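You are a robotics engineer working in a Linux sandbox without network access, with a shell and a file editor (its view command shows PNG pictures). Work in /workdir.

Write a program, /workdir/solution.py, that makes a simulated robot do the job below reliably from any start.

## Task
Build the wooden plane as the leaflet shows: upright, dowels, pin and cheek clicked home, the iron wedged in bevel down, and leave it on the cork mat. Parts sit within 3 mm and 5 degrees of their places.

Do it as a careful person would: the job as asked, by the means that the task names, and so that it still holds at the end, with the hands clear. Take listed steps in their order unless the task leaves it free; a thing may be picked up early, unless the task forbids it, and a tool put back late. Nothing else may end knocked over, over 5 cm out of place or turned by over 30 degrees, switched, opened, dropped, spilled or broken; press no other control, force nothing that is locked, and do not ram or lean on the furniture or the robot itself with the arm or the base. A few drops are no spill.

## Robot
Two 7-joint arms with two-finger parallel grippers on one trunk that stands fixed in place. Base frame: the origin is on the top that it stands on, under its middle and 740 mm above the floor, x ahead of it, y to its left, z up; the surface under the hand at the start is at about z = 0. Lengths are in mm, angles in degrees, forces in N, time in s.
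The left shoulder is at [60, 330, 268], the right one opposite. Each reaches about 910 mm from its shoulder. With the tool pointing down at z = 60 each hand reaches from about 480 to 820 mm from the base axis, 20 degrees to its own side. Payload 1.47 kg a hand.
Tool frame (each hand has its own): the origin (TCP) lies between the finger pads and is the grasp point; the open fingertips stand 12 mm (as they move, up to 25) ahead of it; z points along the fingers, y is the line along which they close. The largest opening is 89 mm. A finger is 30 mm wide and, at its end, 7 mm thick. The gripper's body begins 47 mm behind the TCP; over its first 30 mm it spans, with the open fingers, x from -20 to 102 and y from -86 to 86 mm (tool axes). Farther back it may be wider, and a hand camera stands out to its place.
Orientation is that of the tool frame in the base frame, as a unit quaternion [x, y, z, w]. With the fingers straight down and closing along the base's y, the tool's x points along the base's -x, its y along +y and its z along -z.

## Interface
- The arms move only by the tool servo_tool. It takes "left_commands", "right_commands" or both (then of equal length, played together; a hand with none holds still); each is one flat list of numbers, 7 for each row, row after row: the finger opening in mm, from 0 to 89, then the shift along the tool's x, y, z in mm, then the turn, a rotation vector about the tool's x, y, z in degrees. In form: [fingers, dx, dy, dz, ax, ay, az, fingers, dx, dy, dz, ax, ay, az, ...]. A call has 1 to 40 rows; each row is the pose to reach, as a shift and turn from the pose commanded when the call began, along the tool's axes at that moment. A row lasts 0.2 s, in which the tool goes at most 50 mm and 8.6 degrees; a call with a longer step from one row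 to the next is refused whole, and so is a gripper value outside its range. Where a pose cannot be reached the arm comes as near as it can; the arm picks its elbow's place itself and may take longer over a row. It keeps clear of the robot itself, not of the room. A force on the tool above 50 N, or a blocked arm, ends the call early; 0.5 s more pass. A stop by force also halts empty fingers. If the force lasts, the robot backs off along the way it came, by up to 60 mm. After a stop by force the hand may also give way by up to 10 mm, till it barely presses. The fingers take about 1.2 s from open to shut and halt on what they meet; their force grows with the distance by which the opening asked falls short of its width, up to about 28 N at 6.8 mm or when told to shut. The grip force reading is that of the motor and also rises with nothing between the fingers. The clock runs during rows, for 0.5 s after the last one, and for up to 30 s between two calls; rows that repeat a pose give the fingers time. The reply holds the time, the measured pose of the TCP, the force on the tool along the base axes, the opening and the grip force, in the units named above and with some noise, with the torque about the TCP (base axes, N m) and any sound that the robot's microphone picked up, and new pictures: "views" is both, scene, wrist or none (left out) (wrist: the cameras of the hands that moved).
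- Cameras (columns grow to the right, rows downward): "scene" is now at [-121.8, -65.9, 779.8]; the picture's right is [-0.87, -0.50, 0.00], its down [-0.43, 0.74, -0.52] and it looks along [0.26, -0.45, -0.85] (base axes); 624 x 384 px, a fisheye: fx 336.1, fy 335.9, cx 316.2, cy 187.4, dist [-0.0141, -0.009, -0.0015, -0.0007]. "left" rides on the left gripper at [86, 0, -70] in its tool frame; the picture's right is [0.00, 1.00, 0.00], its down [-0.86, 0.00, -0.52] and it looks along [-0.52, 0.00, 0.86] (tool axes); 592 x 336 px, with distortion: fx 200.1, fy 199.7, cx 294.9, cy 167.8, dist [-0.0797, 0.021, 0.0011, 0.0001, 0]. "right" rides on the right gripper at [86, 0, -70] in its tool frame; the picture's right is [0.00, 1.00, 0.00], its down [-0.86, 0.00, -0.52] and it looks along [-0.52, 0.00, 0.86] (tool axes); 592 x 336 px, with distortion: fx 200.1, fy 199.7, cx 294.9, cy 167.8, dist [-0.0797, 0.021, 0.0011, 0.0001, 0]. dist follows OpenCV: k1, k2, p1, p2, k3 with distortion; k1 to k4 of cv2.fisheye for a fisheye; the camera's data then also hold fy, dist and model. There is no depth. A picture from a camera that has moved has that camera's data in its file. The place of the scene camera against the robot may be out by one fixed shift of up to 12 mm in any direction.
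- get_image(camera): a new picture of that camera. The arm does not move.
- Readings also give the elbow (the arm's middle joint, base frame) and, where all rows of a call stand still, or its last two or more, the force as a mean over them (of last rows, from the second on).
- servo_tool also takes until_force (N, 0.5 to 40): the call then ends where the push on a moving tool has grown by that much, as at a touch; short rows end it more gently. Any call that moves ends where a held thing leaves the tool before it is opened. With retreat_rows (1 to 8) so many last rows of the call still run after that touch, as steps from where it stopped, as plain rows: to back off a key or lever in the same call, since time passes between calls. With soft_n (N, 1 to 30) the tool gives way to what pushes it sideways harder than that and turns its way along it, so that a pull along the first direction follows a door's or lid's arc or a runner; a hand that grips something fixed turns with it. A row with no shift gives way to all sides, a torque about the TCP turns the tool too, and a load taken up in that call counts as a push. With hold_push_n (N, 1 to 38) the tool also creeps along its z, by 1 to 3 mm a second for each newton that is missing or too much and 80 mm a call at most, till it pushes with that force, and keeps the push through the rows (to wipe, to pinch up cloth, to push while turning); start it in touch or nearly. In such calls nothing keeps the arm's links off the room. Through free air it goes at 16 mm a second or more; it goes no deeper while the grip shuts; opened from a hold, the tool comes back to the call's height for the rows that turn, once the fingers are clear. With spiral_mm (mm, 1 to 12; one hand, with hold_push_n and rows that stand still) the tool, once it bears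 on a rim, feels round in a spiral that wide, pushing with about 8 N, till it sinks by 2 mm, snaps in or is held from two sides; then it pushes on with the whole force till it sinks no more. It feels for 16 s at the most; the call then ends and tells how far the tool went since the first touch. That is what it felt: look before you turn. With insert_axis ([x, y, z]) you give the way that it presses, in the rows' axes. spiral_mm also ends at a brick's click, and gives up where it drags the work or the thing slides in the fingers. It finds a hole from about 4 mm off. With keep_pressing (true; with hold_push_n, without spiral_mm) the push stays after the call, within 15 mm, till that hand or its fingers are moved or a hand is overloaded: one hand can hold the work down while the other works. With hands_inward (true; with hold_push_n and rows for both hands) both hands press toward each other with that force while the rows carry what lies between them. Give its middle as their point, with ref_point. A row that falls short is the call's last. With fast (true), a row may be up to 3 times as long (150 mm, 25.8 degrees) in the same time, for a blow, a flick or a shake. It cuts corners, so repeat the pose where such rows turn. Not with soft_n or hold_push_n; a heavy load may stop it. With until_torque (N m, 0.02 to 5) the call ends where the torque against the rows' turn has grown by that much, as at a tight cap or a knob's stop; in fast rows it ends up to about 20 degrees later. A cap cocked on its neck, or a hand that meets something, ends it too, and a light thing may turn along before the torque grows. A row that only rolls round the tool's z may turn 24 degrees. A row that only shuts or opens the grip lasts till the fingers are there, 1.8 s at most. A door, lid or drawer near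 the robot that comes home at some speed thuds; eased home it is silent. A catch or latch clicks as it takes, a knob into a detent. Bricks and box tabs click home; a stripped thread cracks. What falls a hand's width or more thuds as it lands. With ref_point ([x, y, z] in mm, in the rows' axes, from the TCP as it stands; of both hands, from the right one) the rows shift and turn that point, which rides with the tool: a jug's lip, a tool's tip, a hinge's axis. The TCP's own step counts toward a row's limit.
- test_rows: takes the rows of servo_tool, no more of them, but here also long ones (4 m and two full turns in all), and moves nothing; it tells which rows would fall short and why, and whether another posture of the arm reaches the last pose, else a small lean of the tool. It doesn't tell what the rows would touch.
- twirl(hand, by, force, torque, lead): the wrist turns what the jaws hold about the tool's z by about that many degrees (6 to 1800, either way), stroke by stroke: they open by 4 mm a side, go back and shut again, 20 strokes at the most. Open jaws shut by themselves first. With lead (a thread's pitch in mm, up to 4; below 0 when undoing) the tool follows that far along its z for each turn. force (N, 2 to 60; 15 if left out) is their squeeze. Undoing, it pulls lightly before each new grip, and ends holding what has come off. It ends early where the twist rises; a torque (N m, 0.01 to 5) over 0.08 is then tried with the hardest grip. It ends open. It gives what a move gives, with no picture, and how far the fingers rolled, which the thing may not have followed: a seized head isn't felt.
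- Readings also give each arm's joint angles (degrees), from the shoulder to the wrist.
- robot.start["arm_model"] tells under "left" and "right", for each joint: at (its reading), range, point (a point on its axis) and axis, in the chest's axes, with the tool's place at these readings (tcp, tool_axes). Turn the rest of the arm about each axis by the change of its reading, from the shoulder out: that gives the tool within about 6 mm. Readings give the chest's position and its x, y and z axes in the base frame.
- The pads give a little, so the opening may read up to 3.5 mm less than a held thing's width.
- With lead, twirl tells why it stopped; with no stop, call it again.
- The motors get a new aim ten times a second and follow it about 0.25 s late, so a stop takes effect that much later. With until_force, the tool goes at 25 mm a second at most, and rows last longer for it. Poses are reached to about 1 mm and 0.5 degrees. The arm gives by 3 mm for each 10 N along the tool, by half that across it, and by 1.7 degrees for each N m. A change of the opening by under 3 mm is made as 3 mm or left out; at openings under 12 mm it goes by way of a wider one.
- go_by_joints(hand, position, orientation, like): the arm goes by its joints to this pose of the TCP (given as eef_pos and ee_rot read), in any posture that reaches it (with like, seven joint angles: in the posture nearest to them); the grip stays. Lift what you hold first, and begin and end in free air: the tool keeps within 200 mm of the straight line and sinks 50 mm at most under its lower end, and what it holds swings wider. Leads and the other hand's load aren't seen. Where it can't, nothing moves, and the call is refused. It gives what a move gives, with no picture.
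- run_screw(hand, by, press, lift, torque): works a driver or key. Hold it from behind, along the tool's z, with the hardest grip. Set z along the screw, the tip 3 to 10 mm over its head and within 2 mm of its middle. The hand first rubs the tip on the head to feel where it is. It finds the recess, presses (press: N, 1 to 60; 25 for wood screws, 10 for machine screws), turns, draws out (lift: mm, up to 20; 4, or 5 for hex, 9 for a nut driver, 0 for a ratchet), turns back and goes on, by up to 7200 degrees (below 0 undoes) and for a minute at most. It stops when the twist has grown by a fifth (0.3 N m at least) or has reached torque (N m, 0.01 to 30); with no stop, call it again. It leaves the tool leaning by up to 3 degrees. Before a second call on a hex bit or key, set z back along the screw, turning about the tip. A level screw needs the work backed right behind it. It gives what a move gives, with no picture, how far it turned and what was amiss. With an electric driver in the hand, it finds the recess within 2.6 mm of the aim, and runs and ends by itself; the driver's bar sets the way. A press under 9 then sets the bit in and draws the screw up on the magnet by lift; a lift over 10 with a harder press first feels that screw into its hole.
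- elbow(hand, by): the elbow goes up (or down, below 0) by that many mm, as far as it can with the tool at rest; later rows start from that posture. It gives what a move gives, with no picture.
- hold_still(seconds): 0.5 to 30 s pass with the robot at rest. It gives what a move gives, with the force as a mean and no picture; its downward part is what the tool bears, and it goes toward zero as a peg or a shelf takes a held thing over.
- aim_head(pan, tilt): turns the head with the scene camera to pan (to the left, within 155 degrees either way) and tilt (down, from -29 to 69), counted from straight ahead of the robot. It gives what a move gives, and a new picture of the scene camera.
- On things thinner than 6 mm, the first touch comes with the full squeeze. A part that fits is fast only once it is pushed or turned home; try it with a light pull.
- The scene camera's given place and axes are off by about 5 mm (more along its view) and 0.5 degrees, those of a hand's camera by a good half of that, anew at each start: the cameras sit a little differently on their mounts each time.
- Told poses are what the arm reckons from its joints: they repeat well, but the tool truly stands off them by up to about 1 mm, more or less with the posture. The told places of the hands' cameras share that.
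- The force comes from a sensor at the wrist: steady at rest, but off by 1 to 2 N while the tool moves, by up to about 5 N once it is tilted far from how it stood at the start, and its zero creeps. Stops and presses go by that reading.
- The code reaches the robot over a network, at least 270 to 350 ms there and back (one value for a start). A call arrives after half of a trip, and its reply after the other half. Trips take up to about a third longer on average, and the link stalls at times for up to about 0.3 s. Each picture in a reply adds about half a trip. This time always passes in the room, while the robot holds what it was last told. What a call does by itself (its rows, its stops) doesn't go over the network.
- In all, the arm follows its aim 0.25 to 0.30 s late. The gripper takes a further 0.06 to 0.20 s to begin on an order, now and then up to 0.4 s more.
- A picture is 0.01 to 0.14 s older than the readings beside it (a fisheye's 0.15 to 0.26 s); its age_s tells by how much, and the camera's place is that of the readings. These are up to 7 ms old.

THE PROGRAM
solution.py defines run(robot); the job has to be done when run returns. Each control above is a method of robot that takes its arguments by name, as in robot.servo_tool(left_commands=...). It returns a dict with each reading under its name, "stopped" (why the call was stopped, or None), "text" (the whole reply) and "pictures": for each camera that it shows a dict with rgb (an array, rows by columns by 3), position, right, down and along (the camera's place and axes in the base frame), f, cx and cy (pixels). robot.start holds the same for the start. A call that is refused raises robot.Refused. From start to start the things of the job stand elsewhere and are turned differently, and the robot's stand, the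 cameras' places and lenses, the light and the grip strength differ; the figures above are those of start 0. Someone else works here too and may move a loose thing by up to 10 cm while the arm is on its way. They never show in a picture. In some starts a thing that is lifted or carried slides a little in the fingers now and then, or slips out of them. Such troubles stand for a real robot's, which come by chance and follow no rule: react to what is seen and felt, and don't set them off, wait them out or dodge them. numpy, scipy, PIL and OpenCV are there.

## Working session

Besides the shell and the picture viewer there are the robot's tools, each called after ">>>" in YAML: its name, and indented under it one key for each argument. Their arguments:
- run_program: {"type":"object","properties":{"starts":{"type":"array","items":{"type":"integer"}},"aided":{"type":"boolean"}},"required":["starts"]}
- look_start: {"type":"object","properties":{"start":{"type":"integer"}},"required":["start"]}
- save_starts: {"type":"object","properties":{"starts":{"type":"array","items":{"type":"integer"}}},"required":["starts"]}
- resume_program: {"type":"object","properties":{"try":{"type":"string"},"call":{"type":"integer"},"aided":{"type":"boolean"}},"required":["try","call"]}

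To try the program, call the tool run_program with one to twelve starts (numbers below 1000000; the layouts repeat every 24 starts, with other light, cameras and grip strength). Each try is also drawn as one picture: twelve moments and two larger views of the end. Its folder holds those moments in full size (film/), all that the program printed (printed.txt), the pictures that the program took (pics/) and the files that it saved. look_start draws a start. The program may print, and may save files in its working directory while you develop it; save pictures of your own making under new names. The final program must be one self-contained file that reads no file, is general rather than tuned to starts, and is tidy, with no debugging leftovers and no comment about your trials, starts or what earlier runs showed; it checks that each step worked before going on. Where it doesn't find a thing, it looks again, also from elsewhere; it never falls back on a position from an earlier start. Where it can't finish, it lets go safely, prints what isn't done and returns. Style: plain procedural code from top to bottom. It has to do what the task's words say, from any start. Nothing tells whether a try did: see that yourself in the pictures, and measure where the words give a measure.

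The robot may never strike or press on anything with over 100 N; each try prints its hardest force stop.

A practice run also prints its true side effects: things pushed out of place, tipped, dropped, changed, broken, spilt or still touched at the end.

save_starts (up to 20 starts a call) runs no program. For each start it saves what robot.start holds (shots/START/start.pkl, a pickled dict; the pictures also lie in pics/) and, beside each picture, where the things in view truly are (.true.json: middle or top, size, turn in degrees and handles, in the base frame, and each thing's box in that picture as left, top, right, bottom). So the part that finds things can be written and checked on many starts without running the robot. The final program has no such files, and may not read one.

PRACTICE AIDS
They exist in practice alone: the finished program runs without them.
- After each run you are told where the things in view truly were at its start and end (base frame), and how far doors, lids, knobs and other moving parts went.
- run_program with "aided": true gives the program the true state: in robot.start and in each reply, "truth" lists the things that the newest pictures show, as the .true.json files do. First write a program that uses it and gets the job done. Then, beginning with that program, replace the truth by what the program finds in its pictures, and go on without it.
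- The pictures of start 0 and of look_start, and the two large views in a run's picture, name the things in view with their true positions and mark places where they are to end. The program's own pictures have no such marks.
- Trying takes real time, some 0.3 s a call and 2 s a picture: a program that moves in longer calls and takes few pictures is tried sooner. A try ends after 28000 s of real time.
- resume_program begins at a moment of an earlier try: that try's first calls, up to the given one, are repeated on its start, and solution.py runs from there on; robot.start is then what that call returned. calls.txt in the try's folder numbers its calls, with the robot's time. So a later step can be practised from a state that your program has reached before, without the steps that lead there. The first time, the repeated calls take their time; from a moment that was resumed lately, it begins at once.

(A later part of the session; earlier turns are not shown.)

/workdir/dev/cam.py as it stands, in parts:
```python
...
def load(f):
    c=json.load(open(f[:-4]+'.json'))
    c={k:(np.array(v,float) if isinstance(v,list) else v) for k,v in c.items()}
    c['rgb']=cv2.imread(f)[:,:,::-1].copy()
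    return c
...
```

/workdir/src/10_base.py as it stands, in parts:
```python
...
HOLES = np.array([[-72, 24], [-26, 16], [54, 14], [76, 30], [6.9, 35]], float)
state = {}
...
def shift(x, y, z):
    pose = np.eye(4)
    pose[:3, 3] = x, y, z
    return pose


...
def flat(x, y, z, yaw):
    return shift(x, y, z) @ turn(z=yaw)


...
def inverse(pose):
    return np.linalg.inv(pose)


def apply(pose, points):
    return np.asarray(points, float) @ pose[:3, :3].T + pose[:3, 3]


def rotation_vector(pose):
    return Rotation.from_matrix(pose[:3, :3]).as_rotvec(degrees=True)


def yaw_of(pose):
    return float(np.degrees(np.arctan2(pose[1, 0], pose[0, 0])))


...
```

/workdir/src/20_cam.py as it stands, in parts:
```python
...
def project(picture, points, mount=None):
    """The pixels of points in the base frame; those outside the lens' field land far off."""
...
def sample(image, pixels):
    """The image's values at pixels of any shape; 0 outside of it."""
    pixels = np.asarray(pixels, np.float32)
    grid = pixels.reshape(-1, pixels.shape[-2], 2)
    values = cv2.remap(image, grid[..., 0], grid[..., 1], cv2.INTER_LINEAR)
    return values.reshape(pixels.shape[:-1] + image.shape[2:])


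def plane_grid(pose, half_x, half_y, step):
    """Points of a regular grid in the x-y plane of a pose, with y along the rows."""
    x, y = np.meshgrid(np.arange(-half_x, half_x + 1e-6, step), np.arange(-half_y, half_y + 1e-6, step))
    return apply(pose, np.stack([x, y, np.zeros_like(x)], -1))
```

View /tmp/m.png

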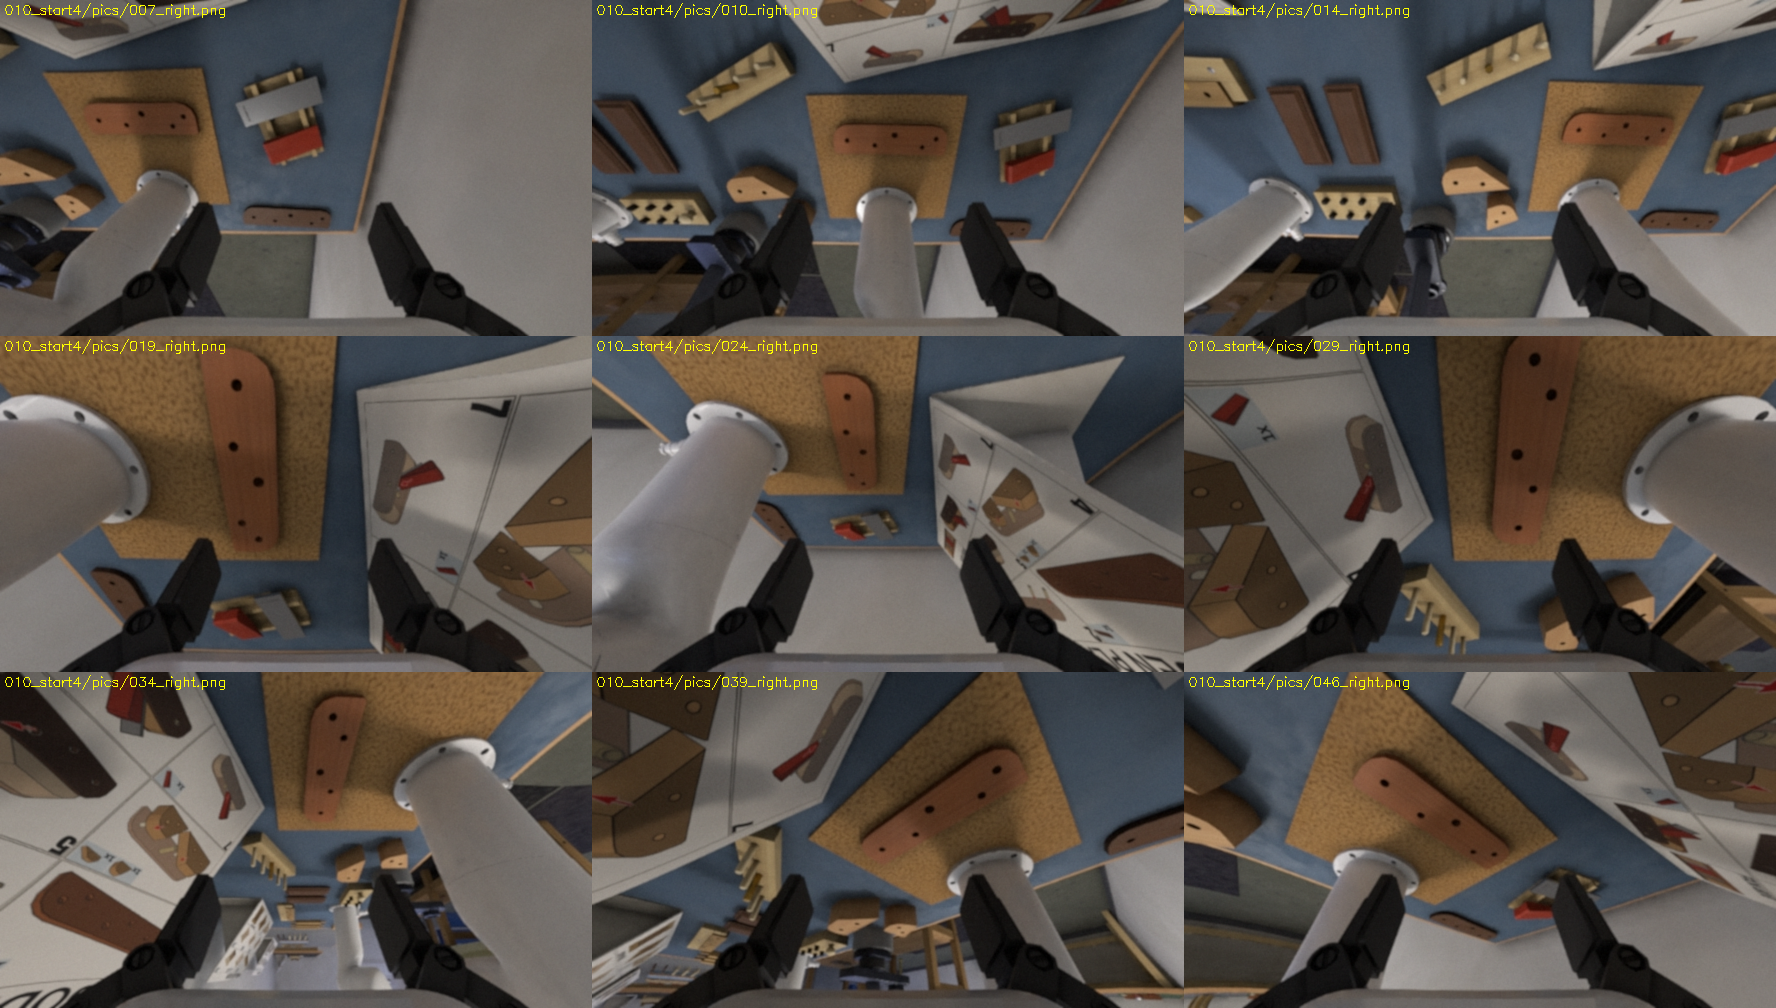

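```bash
cd /workdir; cat > src/30_holes.py <<'E'


# ---------------------------------------------------------------- parts with holes

def hole_centre(picture, pose, radius):
    """The middle of a dark hole near the origin of pose, in that pose's x-y plane, or None."""
    red = np.ascontiguousarray(picture["rgb"][..., 0])
    pixel = np.linalg.norm(pose[:3, 3] - picture["told"][:3, 3]) / picture["lens"][0]
    rim = radius + 1.2 + 1.2 * pixel
    local = plane_grid(np.eye(4), rim + 2, rim + 2, 0.4)
    distance = np.linalg.norm(local, axis=-1)
    for _ in range(6):
        patch = sample(red, project(picture, apply(pose, local)))
        ring = patch[(distance > rim) & (distance < rim + 2)]
        light, dark = np.median(ring), np.percentile(patch[distance < radius], 15)
        if dark > 0.6 * light - 2:
            return None
        weight = np.clip((0.75 * light + 0.25 * dark - patch) / (0.5 * (light - dark)), 0, 1) * (distance < rim)
        miss = (local * weight[..., None]).sum((0, 1)) / weight.sum()
        pose = pose @ shift(*miss)
    seen = np.sqrt(weight.sum() * 0.16 / np.pi)
    if abs(seen - radius) > 0.9 + 0.3 * pixel or np.percentile(ring, 4) < 0.55 * light or np.linalg.norm(miss) > 0.2:
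        return None
    return pose[:3, 3]


def holes_at(picture, height, near, reach):
    """All holes in wood that the picture shows at this height, within reach of near."""
    grid = plane_grid(shift(near[0], near[1], height), reach, reach, 1.0)
    view = sample(picture["rgb"], project(picture, grid))
    red = cv2.GaussianBlur(view[..., 0], (0, 0), 1.0)
    distance = np.hypot(*np.mgrid[-9:10, -9:10])
    ring = cv2.erode(red, ((distance > 7.4) & (distance < 8.6)).astype(np.uint8))
    darkness = (cv2.GaussianBlur(red, (0, 0), 1.5) + 2) / (ring + 1e-3)
    warm = cv2.blur(view[..., 0], (17, 17)) > 1.15 * cv2.blur(view[..., 2], (17, 17))
    lowest = (darkness == cv2.erode(darkness, np.ones((9, 9), np.uint8))) & (darkness < 0.75) & warm
    centres = [hole_centre(picture, shift(*point), 4.5) for point in grid[lowest]]
    return np.array([centre for centre in centres if centre is not None]).reshape(-1, 3)


def align(model, seen, height):
    """The flat pose that best lays the model's points on the seen ones."""
    model, seen = model[:, 0] + 1j * model[:, 1], seen[:, 0] + 1j * seen[:, 1]
    spin = np.vdot(model - model.mean(), seen - seen.mean())
    origin = seen.mean() - model.mean() * spin / abs(spin)
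    return flat(origin.real, origin.imag, height, np.degrees(np.angle(spin)))


def hole_patterns(holes, pattern, slack):
    """Flat poses that lay the pattern on the holes, each with its (pattern index, hole) pairs."""
    found = {}
    for (i, j), (a, b) in itertools.product(itertools.combinations(range(len(pattern)), 2),
                                            itertools.permutations(range(len(holes)), 2)):
        if abs(np.linalg.norm(pattern[i] - pattern[j]) - np.linalg.norm(holes[a] - holes[b])) > 2 * slack:
            continue
        pose = align(pattern[[i, j]], holes[[a, b]], 0)
        gaps = np.linalg.norm(apply(pose, np.c_[pattern, np.zeros(len(pattern))])[:, None, :2] - holes[:, :2], axis=-1)
        pairs = tuple((k, int(gaps[k].argmin())) for k in range(len(pattern)) if gaps[k].min() < 1.5 * slack)
        if len(pairs) >= 2:
            found[pairs] = align(pattern[[k for k, _ in pairs]], holes[[h for _, h in pairs]], 0)
    return [(pose, [(k, holes[h]) for k, h in pairs]) for pairs, pose in found.items()]
E
cat > dev/off.py <<'E'
import glob,pickle,sys,numpy as np,cv2
for f in sorted(glob.glob('/workdir/src/[0-8]*.py')): exec(compile(open(f).read(),f,'exec'))
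np.set_printoptions(precision=2,suppress=True,linewidth=170)
state['model']=pickle.load(open('/workdir/shots/0/start.pkl','rb'))['arm_model']['right']; state['chest']=np.array([0,0,268.]); state['mount']=np.zeros(7)
def loadp(run,n,mount=True):
    p=pickle.load(open(f'{run}/p{n:03d}.pkl','rb')); p['rgb']=p['rgb'].astype(np.float32)
    if mount:
        state['mount']=p['mount']
        if p.get('white') is not None: state['white']=p['white']
    return p
def truth(start):
    import json
    T={}
    for c in ('scene','right','left'):
        for t in json.load(open(f'/workdir/shots/{start%24}/pics/000_{c}.true.json'))['things']: T[t['name']]=t
    return T
def bgr(p,gain=1.3,s=1):
    im=np.clip(p['rgb'][...,::-1]*gain,0,255).astype(np.uint8).copy()
    return cv2.resize(im,None,fx=s,fy=s,interpolation=cv2.INTER_CUBIC) if s!=1 else im
def dots(im,uv,s=1,c=(0,255,0),r=1):
    for u,v in np.reshape(uv,(-1,2)):
        if abs(u)<2000 and abs(v)<2000: cv2.circle(im,(int(round(((u+.5)*s-.5)*16)),int(round(((v+.5)*s-.5)*16))),int(r*16),c,-1,cv2.LINE_AA,4)
def tile(ims,cols,f='/tmp/m.png'):
    h=max(i.shape[0] for i in ims);w=max(i.shape[1] for i in ims)
    M=np.zeros((-(-len(ims)//cols)*h,cols*w,3),np.uint8)
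    for k,i in enumerate(ims): M[(k//cols)*h:(k//cols)*h+i.shape[0],(k%cols)*w:(k%cols)*w+i.shape[1]]=i
    cv2.imwrite(f,M)
E
cat > /tmp/a.py <<'E'
exec(open('/workdir/dev/off.py').read())
import time
for run in ('runs/010_start4','runs/010_start5'):
    obs=[]
    for n in range(1,10):
        p=loadp(run,n)
        if n<3: print((inverse(p['tool'])@p['told'])[:3,3], rotation_vector(inverse(p['tool'])@p['told']))
        t=time.time();h=holes_at(p,13,[200,-330],160)
        c=sorted(hole_patterns(h,HOLES,2.0),key=lambda x:-len(x[1]))
        print(n,len(h),[(len(m),T[:2,3],round(yaw_of(T),1)) for T,m in c[:2]],round(time.time()-t,2))
        if c and len(c[0][1])>=4: obs.append((p,[k for k,_ in c[0][1]],project(p,np.array([x for _,x in c[0][1]])))); T0=c[0][0]
    for wf in (100,.01):
        def res(x):
            P=apply(flat(x[7],x[8],13,x[9]),np.c_[HOLES,np.zeros(5)])
            return np.r_[np.concatenate([(project(p,P[k],x[:7])-uv).ravel() for p,k,uv in obs]),wf*x[6]]
        s=least_squares(res,np.r_[np.zeros(7),T0[:2,3],yaw_of(T0)])
        print(s.x,np.std(s.fun),apply(flat(s.x[7],s.x[8],13,s.x[9]),[0,26,0]),0.2*np.sqrt(np.diag(np.linalg.inv(s.jac.T@s.jac))))
# colours
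for s in range(24):
    d=pickle.load(open(f'shots/{s}/start.pkl','rb')); c=d['pictures']['right']
    T=shift(*c['position']);T[:3,:3]=np.array([c['right'],c['down'],c['along']]).T
    p=dict(rgb=c['rgb'].astype(np.float32),told=T,lens=np.array([c['f'],c['fy'],c['cx'],c['cy']]),dist=c['dist'])
    if d['right_eef_pos'][0]>100: continue
    L=np.log(cv2.GaussianBlur(p['rgb'],(0,0),1)+1)
    ch=lambda v:np.array([v[0]-v[1],v[1]-v[2]])
    blue=np.median(L[(L[...,2]>L[...,0]+.15)],axis=0)
    out=[ch(blue)]
    for n,z,o in (('cherry plane cheek',13,(-50,5,0)),('walnut plane cheek',9,(-50,5,0)),('plane wedge',27,(0,0,0)),('thick plane iron',20,(0,0,0))):
        t=truth(s)[n]; uv=project(p,apply(flat(*t['centre'][:2],z,t['yaw']),[o]))
        out.append(ch(sample(L,uv)[0]-blue))
    out.append(ch(sample(L,project(p,[[160,-440,4]]))[0]-blue))
    print(s,np.concatenate(out))
E
python3 /tmp/a.py
```

```text
[ 86.48  -0.66 -70.46] [-24.52 -24.42  87.51]
1 5 [(5, array([ 199.22, -335.21]), -91.2), (2, array([ 241.34, -238.37]), 88.8)] 0.05
[ 86.38  -0.56 -70.46] [-24.52 -24.45  87.49]
2 5 [(5, array([ 199.39, -334.95]), -91.3), (2, array([ 241.9 , -238.26]), 88.4)] 0.04
3 5 [(5, array([ 199.18, -335.7 ]), -91.2), (2, array([ 241.2 , -238.36]), 88.9)] 0.03
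4 5 [(5, array([ 196.47, -333.87]), -91.2), (2, array([ 238.51, -236.76]), 88.8)] 0.03
5 4 [(3, array([ 196.48, -333.47]), -91.2), (2, array([ 238.41, -236.43]), 89.0)] 0.02
6 5 [(5, array([ 197.54, -336.5 ]), -91.2), (2, array([ 239.86, -239.53]), 88.6)] 0.03
7 5 [(5, array([ 197.65, -337.9 ]), -91.4), (2, array([ 240.23, -241.72]), 88.4)] 0.03
8 5 [(5, array([ 198.58, -336.15]), -91.5), (2, array([ 241.16, -239.45]), 88.5)] 0.03
9 5 [(5, array([ 197.83, -333.64]), -91.1), (2, array([ 239.88, -236.77]), 88.8)] 0.03
[   1.01   -0.17    0.88   -0.37   -0.13   -0.03    0.    197.07 -335.21  -91.26] 0.14849319924299378 [ 223.07 -335.78   13.  ] [0.1  0.15 0.1  0.04 0.02 0.02 0.   0.05 0.06 0.05]
[   1.     -0.06    0.52   -0.35   -0.13   -0.03    0.15  197.04 -335.22  -91.26] 0.14599135388226028 [ 223.04 -335.8    13.  ] [0.1  0.18 0.31 0.04 0.02 0.02 0.12 0.05 0.06 0.05]
[ 85.84  -0.11 -70.53] [-24.55 -24.51  87.48]
1 5 [(5, array([ 166.97, -330.89]), -89.0), (2, array([ 205.52, -232.13]), 90.7)] 0.03
[ 85.74  -0.05 -70.33] [-24.61 -24.43  87.5 ]
2 5 [(5, array([ 166.88, -332.5 ]), -89.1), (2, array([ 205.51, -233.59]), 90.7)] 0.03
3 4 [(4, array([ 166.47, -335.26]), -89.1), (2, array([ 204.22, -316.38]), 90.9)] 0.02
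4 5 [(5, array([ 157.97, -325.91]), -88.8), (2, array([ 195.96, -226.32]), 91.1)] 0.03
5 4 [(4, array([ 159.5 , -323.31]), -88.7), (2, array([ 197.59, -224.98]), 91.0)] 0.02
6 5 [(5, array([ 157.98, -338.85]), -89.2), (2, array([ 196.63, -239.4 ]), 90.7)] 0.03
7 5 [(5, array([ 159.87, -341.63]), -89.2), (2, array([ 198.81, -243.69]), 90.5)] 0.03
8 5 [(5, array([ 164.27, -337.66]), -89.4), (2, array([ 203.37, -239.07]), 90.5)] 0.03
9 5 [(5, array([ 164.29, -326.89]), -88.8), (4, array([ 164.27, -326.99]), -88.8)] 0.03
[   0.66    3.55    6.39   -0.4    -0.14   -0.05    0.    159.47 -332.32  -89.04] 0.14951405442053367 [ 185.47 -331.88   13.  ] [0.12 0.14 0.09 0.03 0.03 0.03 0.   0.05 0.07 0.05]
[   0.66    3.56    6.34   -0.4    -0.14   -0.05    0.02  159.47 -332.32  -89.04] 0.1494460192656993 [ 185.46 -331.88   13.  ] [0.12 0.15 0.25 0.03 0.03 0.03 0.1  0.06 0.07 0.05]
0 [-0.15 -0.12  0.65  0.6   0.49  0.43  1.26  0.59  0.2   0.17  0.48  0.66]
1 [-0.16 -0.14  0.65  0.62  0.51  0.46  1.24  0.59  0.19  0.18  0.48  0.66]
2 [-0.21 -0.12  0.66  0.65  0.52  0.44  1.28  0.64  0.2   0.18  0.48  0.69]
3 [-0.18 -0.11  0.67  0.63  0.5   0.45  1.26  0.56  0.19  0.17  0.48  0.68]
5 [-0.2  -0.18  0.65  0.58  0.49  0.39  1.28  0.57  0.2   0.18  0.48  0.66]
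7 [-0.19 -0.19  0.64  0.61  0.51  0.44  1.26  0.55  0.18  0.16  0.46  0.65]
8 [-0.15 -0.15  0.65  0.61  0.5   0.45  1.25  0.55  0.19  0.18  0.48  0.68]
9 [-0.21 -0.18  0.65  0.59  0.49  0.4   1.23  0.53  0.18  0.18  0.47  0.64]
11 [-0.1  -0.06  0.66  0.64  0.52  0.46  1.29  0.66  0.2   0.19  0.5   0.71]
12 [-0.19 -0.21  0.66  0.59  0.51  0.42  1.29  0.57  0.19  0.17  0.5   0.68]
13 [-0.18 -0.11  0.65  0.59  0.48  0.38  1.23  0.53  0.18  0.17  0.45  0.65]
14 [-0.17 -0.07  0.65  0.61  0.49  0.45  1.23  0.58  0.18  0.17  0.46  0.66]
15 [-0.16 -0.08  0.66  0.66  0.48  0.44  1.24  0.61  0.18  0.19  0.46  0.7 ]
17 [-0.19 -0.15  0.66  0.6   0.51  0.46  1.21  0.62  0.19  0.18  0.47  0.62]
18 [-0.14 -0.07  0.66  0.62  0.51  0.45  1.26  0.63  0.18  0.17  0.46  0.68]
19 [-0.17 -0.13  0.64  0.58  0.49  0.42  1.23  0.54  0.18  0.18  0.45  0.64]
20 [-0.16 -0.13  0.66  0.61  0.5   0.44  1.27  0.61  0.2   0.18  0.48  0.67]
21 [-0.15 -0.14  0.66  0.6   0.51  0.45  1.3   0.63  0.2   0.19  0.47  0.68]
23 [-0.15 -0.14  0.67  0.65  0.55  0.5   1.33  0.65  0.19  0.19  0.47  0.67]
```

```bash
cd /workdir && ls -la . src dev runs && cat src/10_base.py
```

```text
.:
total 48
drwxr-xr-x  8 agent agent  4096 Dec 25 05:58 .
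drwxr-xr-x 22 root  root   4096 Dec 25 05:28 ..
drwxr-xr-x  2 agent agent  4096 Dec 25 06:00 dev
-rw-r--r--  1 agent agent   800 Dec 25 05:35 lay.py
drwxr-xr-x  2 agent agent  4096 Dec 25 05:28 pics
drwxr-xr-x 11 agent agent  4096 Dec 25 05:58 runs
drwxr-xr-x 26 agent agent  4096 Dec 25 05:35 shots
-rw-r--r--  1 agent agent 12004 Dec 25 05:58 solution.py
drwxr-xr-x  2 agent agent  4096 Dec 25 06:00 src
drwxr-xr-x  3 agent agent  4096 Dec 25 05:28 start0

dev:
total 32
drwxr-xr-x 2 agent agent 4096 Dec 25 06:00 .
drwxr-xr-x 8 agent agent 4096 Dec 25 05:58 ..
-rw-r--r-- 1 agent agent 1607 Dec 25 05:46 cam.py
-rw-r--r-- 1 agent agent  828 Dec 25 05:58 hook.py
-rw-r--r-- 1 agent agent  815 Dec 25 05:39 kin.py
-rw-r--r-- 1 agent agent 3417 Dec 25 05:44 lib0.py
-rw-r--r-- 1 agent agent  670 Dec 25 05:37 mont.py
-rw-r--r-- 1 agent agent 1484 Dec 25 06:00 off.py

runs:
total 44
drwxr-xr-x 11 agent agent 4096 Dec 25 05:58 .
drwxr-xr-x  8 agent agent 4096 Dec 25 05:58 ..
drwxr-xr-x  3 agent agent 4096 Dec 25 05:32 002_start1
drwxr-xr-x  4 agent agent 4096 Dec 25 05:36 004_start0
drwxr-xr-x  4 agent agent 4096 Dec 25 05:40 005_start0
drwxr-xr-x  4 agent agent 4096 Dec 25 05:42 006_start2
drwxr-xr-x  4 agent agent 4096 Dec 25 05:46 007_start2
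drwxr-xr-x  4 agent agent 4096 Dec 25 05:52 008_start2
drwxr-xr-x  4 agent agent 4096 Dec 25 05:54 009_start9
drwxr-xr-x  4 agent agent 4096 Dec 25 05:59 010_start4
drwxr-xr-x  4 agent agent 4096 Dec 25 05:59 010_start5

src:
total 28
drwxr-xr-x 2 agent agent 4096 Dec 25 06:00 .
drwxr-xr-x 8 agent agent 4096 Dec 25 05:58 ..
-rw-r--r-- 1 agent agent 8474 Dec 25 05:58 10_base.py
-rw-r--r-- 1 agent agent 2165 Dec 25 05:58 20_cam.py
-rw-r--r-- 1 agent agent 3463 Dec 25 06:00 30_holes.py
"""Builds the wooden plane with the right arm and its hand camera.

Lengths are in mm, angles in degrees, forces in N; poses are 4 x 4 matrices.
A wooden part's frame has x toward the toe, y up from the sole and z across the plane,
from the cherry cheek toward the walnut one, with z = 0 on the face that the part lies on.
"""
import itertools

import cv2
import numpy as np
from scipy.optimize import least_squares
from scipy.spatial.transform import Rotation

COLUMN = np.array([60.0, -330.0])
MAT_TOP = 4.0
HOLES = np.array([[-72, 24], [-26, 16], [54, 14], [76, 30], [6.9, 35]], float)

state = {}


class Failure(Exception):
    """A step that could not be done."""


# ---------------------------------------------------------------- geometry

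def shift(x, y, z):
    pose = np.eye(4)
    pose[:3, 3] = x, y, z
    return pose


def turn(x=0.0, y=0.0, z=0.0):
    """The turn by this rotation vector."""
    pose = np.eye(4)
    pose[:3, :3] = cv2.Rodrigues(np.radians(np.array([x, y, z], float)))[0]
    return pose


def flat(x, y, z, yaw):
    return shift(x, y, z) @ turn(z=yaw)


def down(yaw=0.0, lean=0.0):
    """Fingers down with the camera looking toward yaw; a positive lean tips them that way."""
    return turn(z=yaw) @ turn(y=180.0 - lean)


def inverse(pose):
    return np.linalg.inv(pose)


def apply(pose, points):
    return np.asarray(points, float) @ pose[:3, :3].T + pose[:3, 3]


def rotation_vector(pose):
    return Rotation.from_matrix(pose[:3, :3]).as_rotvec(degrees=True)


def yaw_of(pose):
    return float(np.degrees(np.arctan2(pose[1, 0], pose[0, 0])))


def wrap(angle):
    return (angle + 180.0) % 360.0 - 180.0


def apart(first, second):
    """The distance and the angle between two poses."""
    return (float(np.linalg.norm(first[:3, 3] - second[:3, 3])),
            float(np.linalg.norm(rotation_vector(inverse(first) @ second))))


def raised(pose, height):
    return shift(0, 0, height) @ pose


def unit(vector):
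    return np.asarray(vector, float) / np.linalg.norm(vector)


def tip_ahead(width):
    """How far the fingertips stand ahead of the TCP at this opening."""
    return float(np.sqrt(55.0 ** 2 - (width / 2 - 9.0) ** 2) - 30.5)


# ---------------------------------------------------------------- the arm

def joint_chain(angles):
    """The tool's pose, and a point and the axis of each joint, at these joint angles."""
    model = state["model"]
    carried, points, axes = shift(*state["chest"]), [], []
    for point, axis, reading, angle in zip(model["point"], model["axis"], model["at"], angles):
        point, axis = np.array(point), unit(axis)
        points.append(apply(carried, point))
        axes.append(carried[:3, :3] @ axis)
        carried = carried @ shift(*point) @ turn(*(axis * (angle - reading))) @ shift(*-point)
    tool = shift(*model["tcp"])
    tool[:3, :3] = Rotation.from_matrix(np.array(model["tool_axes"]).T).as_matrix()
    return carried @ tool, np.array(points), np.array(axes)


def solve_joints(pose, swivel):
    """Joint angles for a pose with the third joint at swivel, or None."""
    wrist = apply(pose, [0, 0, -247])[:2] - COLUMN
    angles = np.array([np.degrees(np.arctan2(wrist[1], wrist[0])), -20, 0, 145, 0, 55, 0], float)
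    tool, _, axes = joint_chain(angles)
    angles[6] = rotation_vector(pose @ inverse(tool)) @ axes[6]
    for _ in range(80):
        angles[2] += np.clip(swivel - angles[2], -6, 6)
        tool, points, axes = joint_chain(angles)
        error = np.r_[pose[:3, 3] - tool[:3, 3], 200 * np.radians(rotation_vector(pose @ inverse(tool)))]
        if np.linalg.norm(error) < 0.2 and abs(angles[2] - swivel) < 1e-6:
            return np.r_[wrap(angles[:3]), angles[3], wrap(angles[4:])]
        jacobian = np.vstack([np.cross(axes, tool[:3, 3] - points).T, 200 * axes.T])
        jacobian[:, 2] = 0
        step = np.degrees(jacobian.T @ np.linalg.solve(jacobian @ jacobian.T + 25 * np.eye(6), error))
        angles += step * min(1.0, 15 / (np.abs(step).max() + 1e-9))
    return None


def posture_for(poses):
    """Joint angles for the first pose, in a posture that stays off the joints' ends at all of them."""
    low = np.array([-165, -65, -165, 20, -120, 5, -160])
    high = np.array([165, 70, 165, 171, 120, 150, 160])
    best, best_cost = None, np.inf
    for swivel in (0, 20, -20, 40, -40, 60, -60, 80, -80):
        cost, solutions = 0.03 * abs(swivel) + 0.1 * (swivel < 0), []
        for pose in poses:
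            angles = solve_joints(pose, swivel)
            if angles is None or cost > best_cost:
                cost = np.inf
                break
            over = np.maximum(low - angles, 0) + np.maximum(angles - high, 0)
            cost += over @ [1, 0.3, 1, 1, 0.2, 0.2, 1]
            solutions.append(angles)
        if cost < best_cost:
            best, best_cost = solutions[0], cost
    return best


def measured(reply, hand="right"):
    pose = shift(*reply[hand + "_eef_pos"])
    pose[:3, :3] = Rotation.from_quat(reply[hand + "_ee_rot"]).as_matrix()
    return pose


def take_in(reply, aim=None):
    """Notes a reply; aim is the pose that is now commanded, where that is known."""
    state["reply"] = reply
    state["tool"] = measured(reply)
    state["width"] = reply["right_width"]
    state["force"] = np.array(reply["right_wrist_force"], float)
    trusted = aim is not None and not reply["stopped"] and apart(aim, state["tool"])[0] < 4
    state["aim"] = aim if trusted else state["tool"]
    return reply


def between(start, end, step=30.0, step_turn=6.0):
    """Evenly spaced poses on the straight way from start to end."""
    distance, angle = apart(start, end)
    count = int(max(1, np.ceil(distance / step), np.ceil(angle / step_turn)))
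    change = inverse(start) @ end
    return [start @ shift(*(change[:3, 3] * k / count)) @ turn(*(rotation_vector(change) * k / count))
            for k in range(1, count + 1)]


def rows_for(poses, start, opening):
    rows = []
    for pose in poses:
        change = inverse(start) @ pose
        rows += [opening, *change[:3, 3], *rotation_vector(change)]
    return [float(value) for value in rows]


def follow(poses, rest=1, **options):
    """Plays the poses as rows, and repeats the last one rest times."""
    poses = list(poses) + [poses[-1]] * rest
    while True:
        part, poses = poses[:40], poses[40:]
        rows = rows_for(part, state["aim"], state["opening"])
        reply = state["robot"].servo_tool(right_commands=rows, **options)
        take_in(reply, None if "hold_push_n" in options or "soft_n" in options else part[-1])
        if reply["stopped"] or not poses:
            return reply


def move(pose, step=30.0, rest=1, **options):
    return follow(between(state["aim"], pose, step), rest, **options)


def settle(pose):
    """Goes to a pose in free air and takes out what is left of the miss."""
    move(pose, rest=3)
    for _ in range(2):
        if apart(pose, state["tool"])[0] > 0.2:
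            move(shift(*(pose[:3, 3] - state["tool"][:3, 3])) @ state["aim"], rest=3)


def set_fingers(opening):
    state["opening"] = opening
    return follow([state["aim"]], rest=2)


def travel(pose, *later):
    """Goes by the joints to a pose, in a posture that suits the later poses too."""
    like = posture_for([pose, *later])
    if like is None:
        raise Failure("a pose is out of the arm's reach")
    reply = state["robot"].go_by_joints(
        hand="right", position=[float(v) for v in pose[:3, 3]],
        orientation=[float(v) for v in Rotation.from_matrix(pose[:3, :3]).as_quat()],
        like=[float(v) for v in like])
    return take_in(reply, pose)


def in_reach(*poses):
    reply = state["robot"].test_rows(right_commands=rows_for(poses, state["aim"], state["opening"]))
    return "fall short" not in reply["text"]


def begin(robot):
    """Notes the start and brings both hands up and clear of the leaflet."""
    state.update(robot=robot, model=robot.start["arm_model"]["right"], opening=89.0,
                 chest=np.array(robot.start["chest position"], float), mount=np.zeros(7))
    take_in(robot.start)
    left = measured(robot.start, "left")
    over = shift(left[0, 3] - 40, left[1, 3], 380) @ down()
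    way = between(left, over, 40) + between(over, shift(330, 220, 420) @ down(), 40)
    take_in(robot.servo_tool(left_commands=rows_for(way, left, 89.0)))
    x, y, z = state["tool"][:3, 3]
    move(shift(min(x, 370), y, max(z, 360 if x > 300 else 300)) @ down())
```

```bash
cd /workdir && cat src/20_cam.py src/30_holes.py dev/hook.py dev/off.py dev/mont.py; cat /tmp/main.py; cat lay.py
```

```text
# ---------------------------------------------------------------- the hand camera

def look():
    """A new picture of the hand camera, taken at rest."""
    told = state["robot"].get_image(camera="right")["pictures"]["right"]
    pose = shift(*told["position"])
    pose[:3, :3] = np.array([told["right"], told["down"], told["along"]], float).T
    return {"rgb": np.asarray(told["rgb"], np.float32), "told": pose, "tool": state["tool"],
            "lens": np.array([told["f"], told["fy"], told["cx"], told["cy"]], float),
            "dist": np.array(told["dist"], float), "width": state["width"]}


def camera_pose(picture, mount=None):
    mount = state["mount"] if mount is None else mount
    return picture["told"] @ shift(*mount[:3]) @ turn(*mount[3:6])


def project(picture, points, mount=None):
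    """The pixels of points in the base frame; those outside the lens' field land far off."""
    mount = state["mount"] if mount is None else mount
    local = apply(inverse(camera_pose(picture, mount)), points)
    depth = np.maximum(local[..., 2], 1e-3)
    x, y = np.clip(local[..., 0] / depth, -3, 3), np.clip(local[..., 1] / depth, -3, 3)
    k1, k2, p1, p2, k3 = picture["dist"]
    r2 = x * x + y * y
    radial = 1 + k1 * r2 + k2 * r2 ** 2 + k3 * r2 ** 3
    fx, fy, cx, cy = picture["lens"]
    zoom = 1 + mount[6] / 100
    return np.stack([zoom * fx * (x * radial + 2 * p1 * x * y + p2 * (r2 + 2 * x * x)) + cx,
                     zoom * fy * (y * radial + p1 * (r2 + 2 * y * y) + 2 * p2 * x * y) + cy], -1)


def sample(image, pixels):
    """The image's values at pixels of any shape; 0 outside of it."""
    pixels = np.asarray(pixels, np.float32)
    grid = pixels.reshape(-1, pixels.shape[-2], 2)
    values = cv2.remap(image, grid[..., 0], grid[..., 1], cv2.INTER_LINEAR)
    return values.reshape(pixels.shape[:-1] + image.shape[2:])


def plane_grid(pose, half_x, half_y, step):
    """Points of a regular grid in the x-y plane of a pose, with y along the rows."""
    x, y = np.meshgrid(np.arange(-half_x, half_x + 1e-6, step), np.arange(-half_y, half_y + 1e-6, step))
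    return apply(pose, np.stack([x, y, np.zeros_like(x)], -1))


# ---------------------------------------------------------------- parts with holes

def hole_centre(picture, pose, radius):
    """The middle of a dark hole near the origin of pose, in that pose's x-y plane, or None."""
    red = np.ascontiguousarray(picture["rgb"][..., 0])
    pixel = np.linalg.norm(pose[:3, 3] - picture["told"][:3, 3]) / picture["lens"][0]
    rim = radius + 1.2 + 1.2 * pixel
    local = plane_grid(np.eye(4), rim + 2, rim + 2, 0.4)
    distance = np.linalg.norm(local, axis=-1)
    for _ in range(6):
        patch = sample(red, project(picture, apply(pose, local)))
        ring = patch[(distance > rim) & (distance < rim + 2)]
        light, dark = np.median(ring), np.percentile(patch[distance < radius], 15)
        if dark > 0.6 * light - 2:
            return None
        weight = np.clip((0.75 * light + 0.25 * dark - patch) / (0.5 * (light - dark)), 0, 1) * (distance < rim)
        miss = (local * weight[..., None]).sum((0, 1)) / weight.sum()
        pose = pose @ shift(*miss)
    seen = np.sqrt(weight.sum() * 0.16 / np.pi)
    if abs(seen - radius) > 0.9 + 0.3 * pixel or np.percentile(ring, 4) < 0.55 * light or np.linalg.norm(miss) > 0.2:
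        return None
    return pose[:3, 3]


def holes_at(picture, height, near, reach):
    """All holes in wood that the picture shows at this height, within reach of near."""
    grid = plane_grid(shift(near[0], near[1], height), reach, reach, 1.0)
    view = sample(picture["rgb"], project(picture, grid))
    red = cv2.GaussianBlur(view[..., 0], (0, 0), 1.0)
    distance = np.hypot(*np.mgrid[-9:10, -9:10])
    ring = cv2.erode(red, ((distance > 7.4) & (distance < 8.6)).astype(np.uint8))
    darkness = (cv2.GaussianBlur(red, (0, 0), 1.5) + 2) / (ring + 1e-3)
    warm = cv2.blur(view[..., 0], (17, 17)) > 1.15 * cv2.blur(view[..., 2], (17, 17))
    lowest = (darkness == cv2.erode(darkness, np.ones((9, 9), np.uint8))) & (darkness < 0.75) & warm
    centres = [hole_centre(picture, shift(*point), 4.5) for point in grid[lowest]]
    return np.array([centre for centre in centres if centre is not None]).reshape(-1, 3)


def align(model, seen, height):
    """The flat pose that best lays the model's points on the seen ones."""
    model, seen = model[:, 0] + 1j * model[:, 1], seen[:, 0] + 1j * seen[:, 1]
    spin = np.vdot(model - model.mean(), seen - seen.mean())
    origin = seen.mean() - model.mean() * spin / abs(spin)
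    return flat(origin.real, origin.imag, height, np.degrees(np.angle(spin)))


def hole_patterns(holes, pattern, slack):
    """Flat poses that lay the pattern on the holes, each with its (pattern index, hole) pairs."""
    found = {}
    for (i, j), (a, b) in itertools.product(itertools.combinations(range(len(pattern)), 2),
                                            itertools.permutations(range(len(holes)), 2)):
        if abs(np.linalg.norm(pattern[i] - pattern[j]) - np.linalg.norm(holes[a] - holes[b])) > 2 * slack:
            continue
        pose = align(pattern[[i, j]], holes[[a, b]], 0)
        gaps = np.linalg.norm(apply(pose, np.c_[pattern, np.zeros(len(pattern))])[:, None, :2] - holes[:, :2], axis=-1)
        pairs = tuple((k, int(gaps[k].argmin())) for k in range(len(pattern)) if gaps[k].min() < 1.5 * slack)
        if len(pairs) >= 2:
            found[pairs] = align(pattern[[k for k, _ in pairs]], holes[[h for _, h in pairs]], 0)
    return [(pose, [(k, holes[h]) for k, h in pairs]) for pairs, pose in found.items()]


# ---- development only
import pickle as _pk, os as _os
_look=look
def look():
    p=_look()
    state['n']=state.get('n',0)+1
    q=dict(p); q['rgb']=p['rgb'].astype(np.uint8); q['mount']=state['mount'].copy(); q['truth']=state['reply'].get('truth'); q['tag']=state.get('tag')
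    _pk.dump(q,open('p%03d.pkl'%state['n'],'wb'))
    p['n']=state['n']
    return p
def show(tag=''):
    r=state['reply']
    print(tag,'t',r['time'],r['right_eef_pos'],'aim',np.round(state['aim'][:3,3],1),'F',r['right_wrist_force'],'w',r['right_width'],'q',np.round(r['right_joint angles']).astype(int),r['stopped'] or '', {k:v for k,v in r.items() if not k.startswith(('left_','right_','chest','head','right joints')) and k not in('text','time','stopped','truth','pictures')} or '')
np.set_printoptions(precision=2,suppress=True,linewidth=170)
import glob,pickle,sys,numpy as np,cv2
for f in sorted(glob.glob('/workdir/src/[0-8]*.py')): exec(compile(open(f).read(),f,'exec'))
np.set_printoptions(precision=2,suppress=True,linewidth=170)
state['model']=pickle.load(open('/workdir/shots/0/start.pkl','rb'))['arm_model']['right']; state['chest']=np.array([0,0,268.]); state['mount']=np.zeros(7)
def loadp(run,n,mount=True):
    p=pickle.load(open(f'{run}/p{n:03d}.pkl','rb')); p['rgb']=p['rgb'].astype(np.float32)
    if mount:
        state['mount']=p['mount']
        if p.get('white') is not None: state['white']=p['white']
    return p
def truth(start):
    import json
    T={}
    for c in ('scene','right','left'):
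        for t in json.load(open(f'/workdir/shots/{start%24}/pics/000_{c}.true.json'))['things']: T[t['name']]=t
    return T
def bgr(p,gain=1.3,s=1):
    im=np.clip(p['rgb'][...,::-1]*gain,0,255).astype(np.uint8).copy()
    return cv2.resize(im,None,fx=s,fy=s,interpolation=cv2.INTER_CUBIC) if s!=1 else im
def dots(im,uv,s=1,c=(0,255,0),r=1):
    for u,v in np.reshape(uv,(-1,2)):
        if abs(u)<2000 and abs(v)<2000: cv2.circle(im,(int(round(((u+.5)*s-.5)*16)),int(round(((v+.5)*s-.5)*16))),int(r*16),c,-1,cv2.LINE_AA,4)
def tile(ims,cols,f='/tmp/m.png'):
    h=max(i.shape[0] for i in ims);w=max(i.shape[1] for i in ims)
    M=np.zeros((-(-len(ims)//cols)*h,cols*w,3),np.uint8)
    for k,i in enumerate(ims): M[(k//cols)*h:(k//cols)*h+i.shape[0],(k%cols)*w:(k%cols)*w+i.shape[1]]=i
    cv2.imwrite(f,M)
import sys,cv2,numpy as np
# usage: mont.py out scale cols rot files...
out,scale,cols,rot=sys.argv[1],float(sys.argv[2]),int(sys.argv[3]),int(sys.argv[4])
ims=[]
for f in sys.argv[5:]:
    im=cv2.imread(f)
    if rot: im=cv2.rotate(im,cv2.ROTATE_180)
    im=cv2.resize(im,None,fx=scale,fy=scale,interpolation=cv2.INTER_CUBIC)
    cv2.putText(im,'/'.join(f.split('/')[-3:]),(4,14),0,0.45,(0,255,255),1)
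    ims.append(im)
h=max(i.shape[0] for i in ims);w=max(i.shape[1] for i in ims)
rows=-(-len(ims)//cols)
M=np.zeros((rows*h,cols*w,3),np.uint8)
for k,i in enumerate(ims):
    M[(k//cols)*h:(k//cols)*h+i.shape[0],(k%cols)*w:(k%cols)*w+i.shape[1]]=i
cv2.imwrite(out,M)
def run(robot):
    begin(robot)
    V=[(230,-590,250,180,0),(270,-330,250,180,0),(250,-100,250,180,0),(265,-350,110,-90,0),(265,-260,200,-90,25),(265,-310,110,90,0),(265,-400,200,90,25),(280,-330,130,135,15),(280,-330,130,-135,15)]
    for k,(x,y,z,yaw,lean) in enumerate(V):
        T=shift(x,y,z)@down(yaw,lean)
        if k<3: travel(T)
        else:
            if k in (3,5,7,8): travel(raised(T,220-z),T)
            move(T)
        move(T,rest=2);show()
        look()
        if z<150: move(raised(T,220-z))
    print('.'*1500)
import json,glob,pickle,collections
T=collections.defaultdict(list)
for s in range(24):
    seen={}
    for c in ['scene','right','left']:
        try: d=json.load(open(f'shots/{s}/pics/000_{c}.true.json'))
        except: continue
        for t in d['things']:
            seen[(t['name'],tuple(t.get('centre',t.get('top'))))]=t
    for (n,p),t in seen.items():
        if n=='plane dowel': continue
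        T[n].append((s,p,t['yaw'],t['size'],t.get('tilt'),t.get('foot_top_z')))
for n,l in T.items():
    print(n)
    for x in l: print('  ',*x)
for s in range(24):
    d=pickle.load(open(f'shots/{s}/start.pkl','rb'))
    print(s,d['left_eef_pos'],d['right_eef_pos'],d['head pan, tilt'],d['pictures']['scene']['position'],d['chest position'],d['pictures']['left']['f'],d['pictures']['right']['f'])
```

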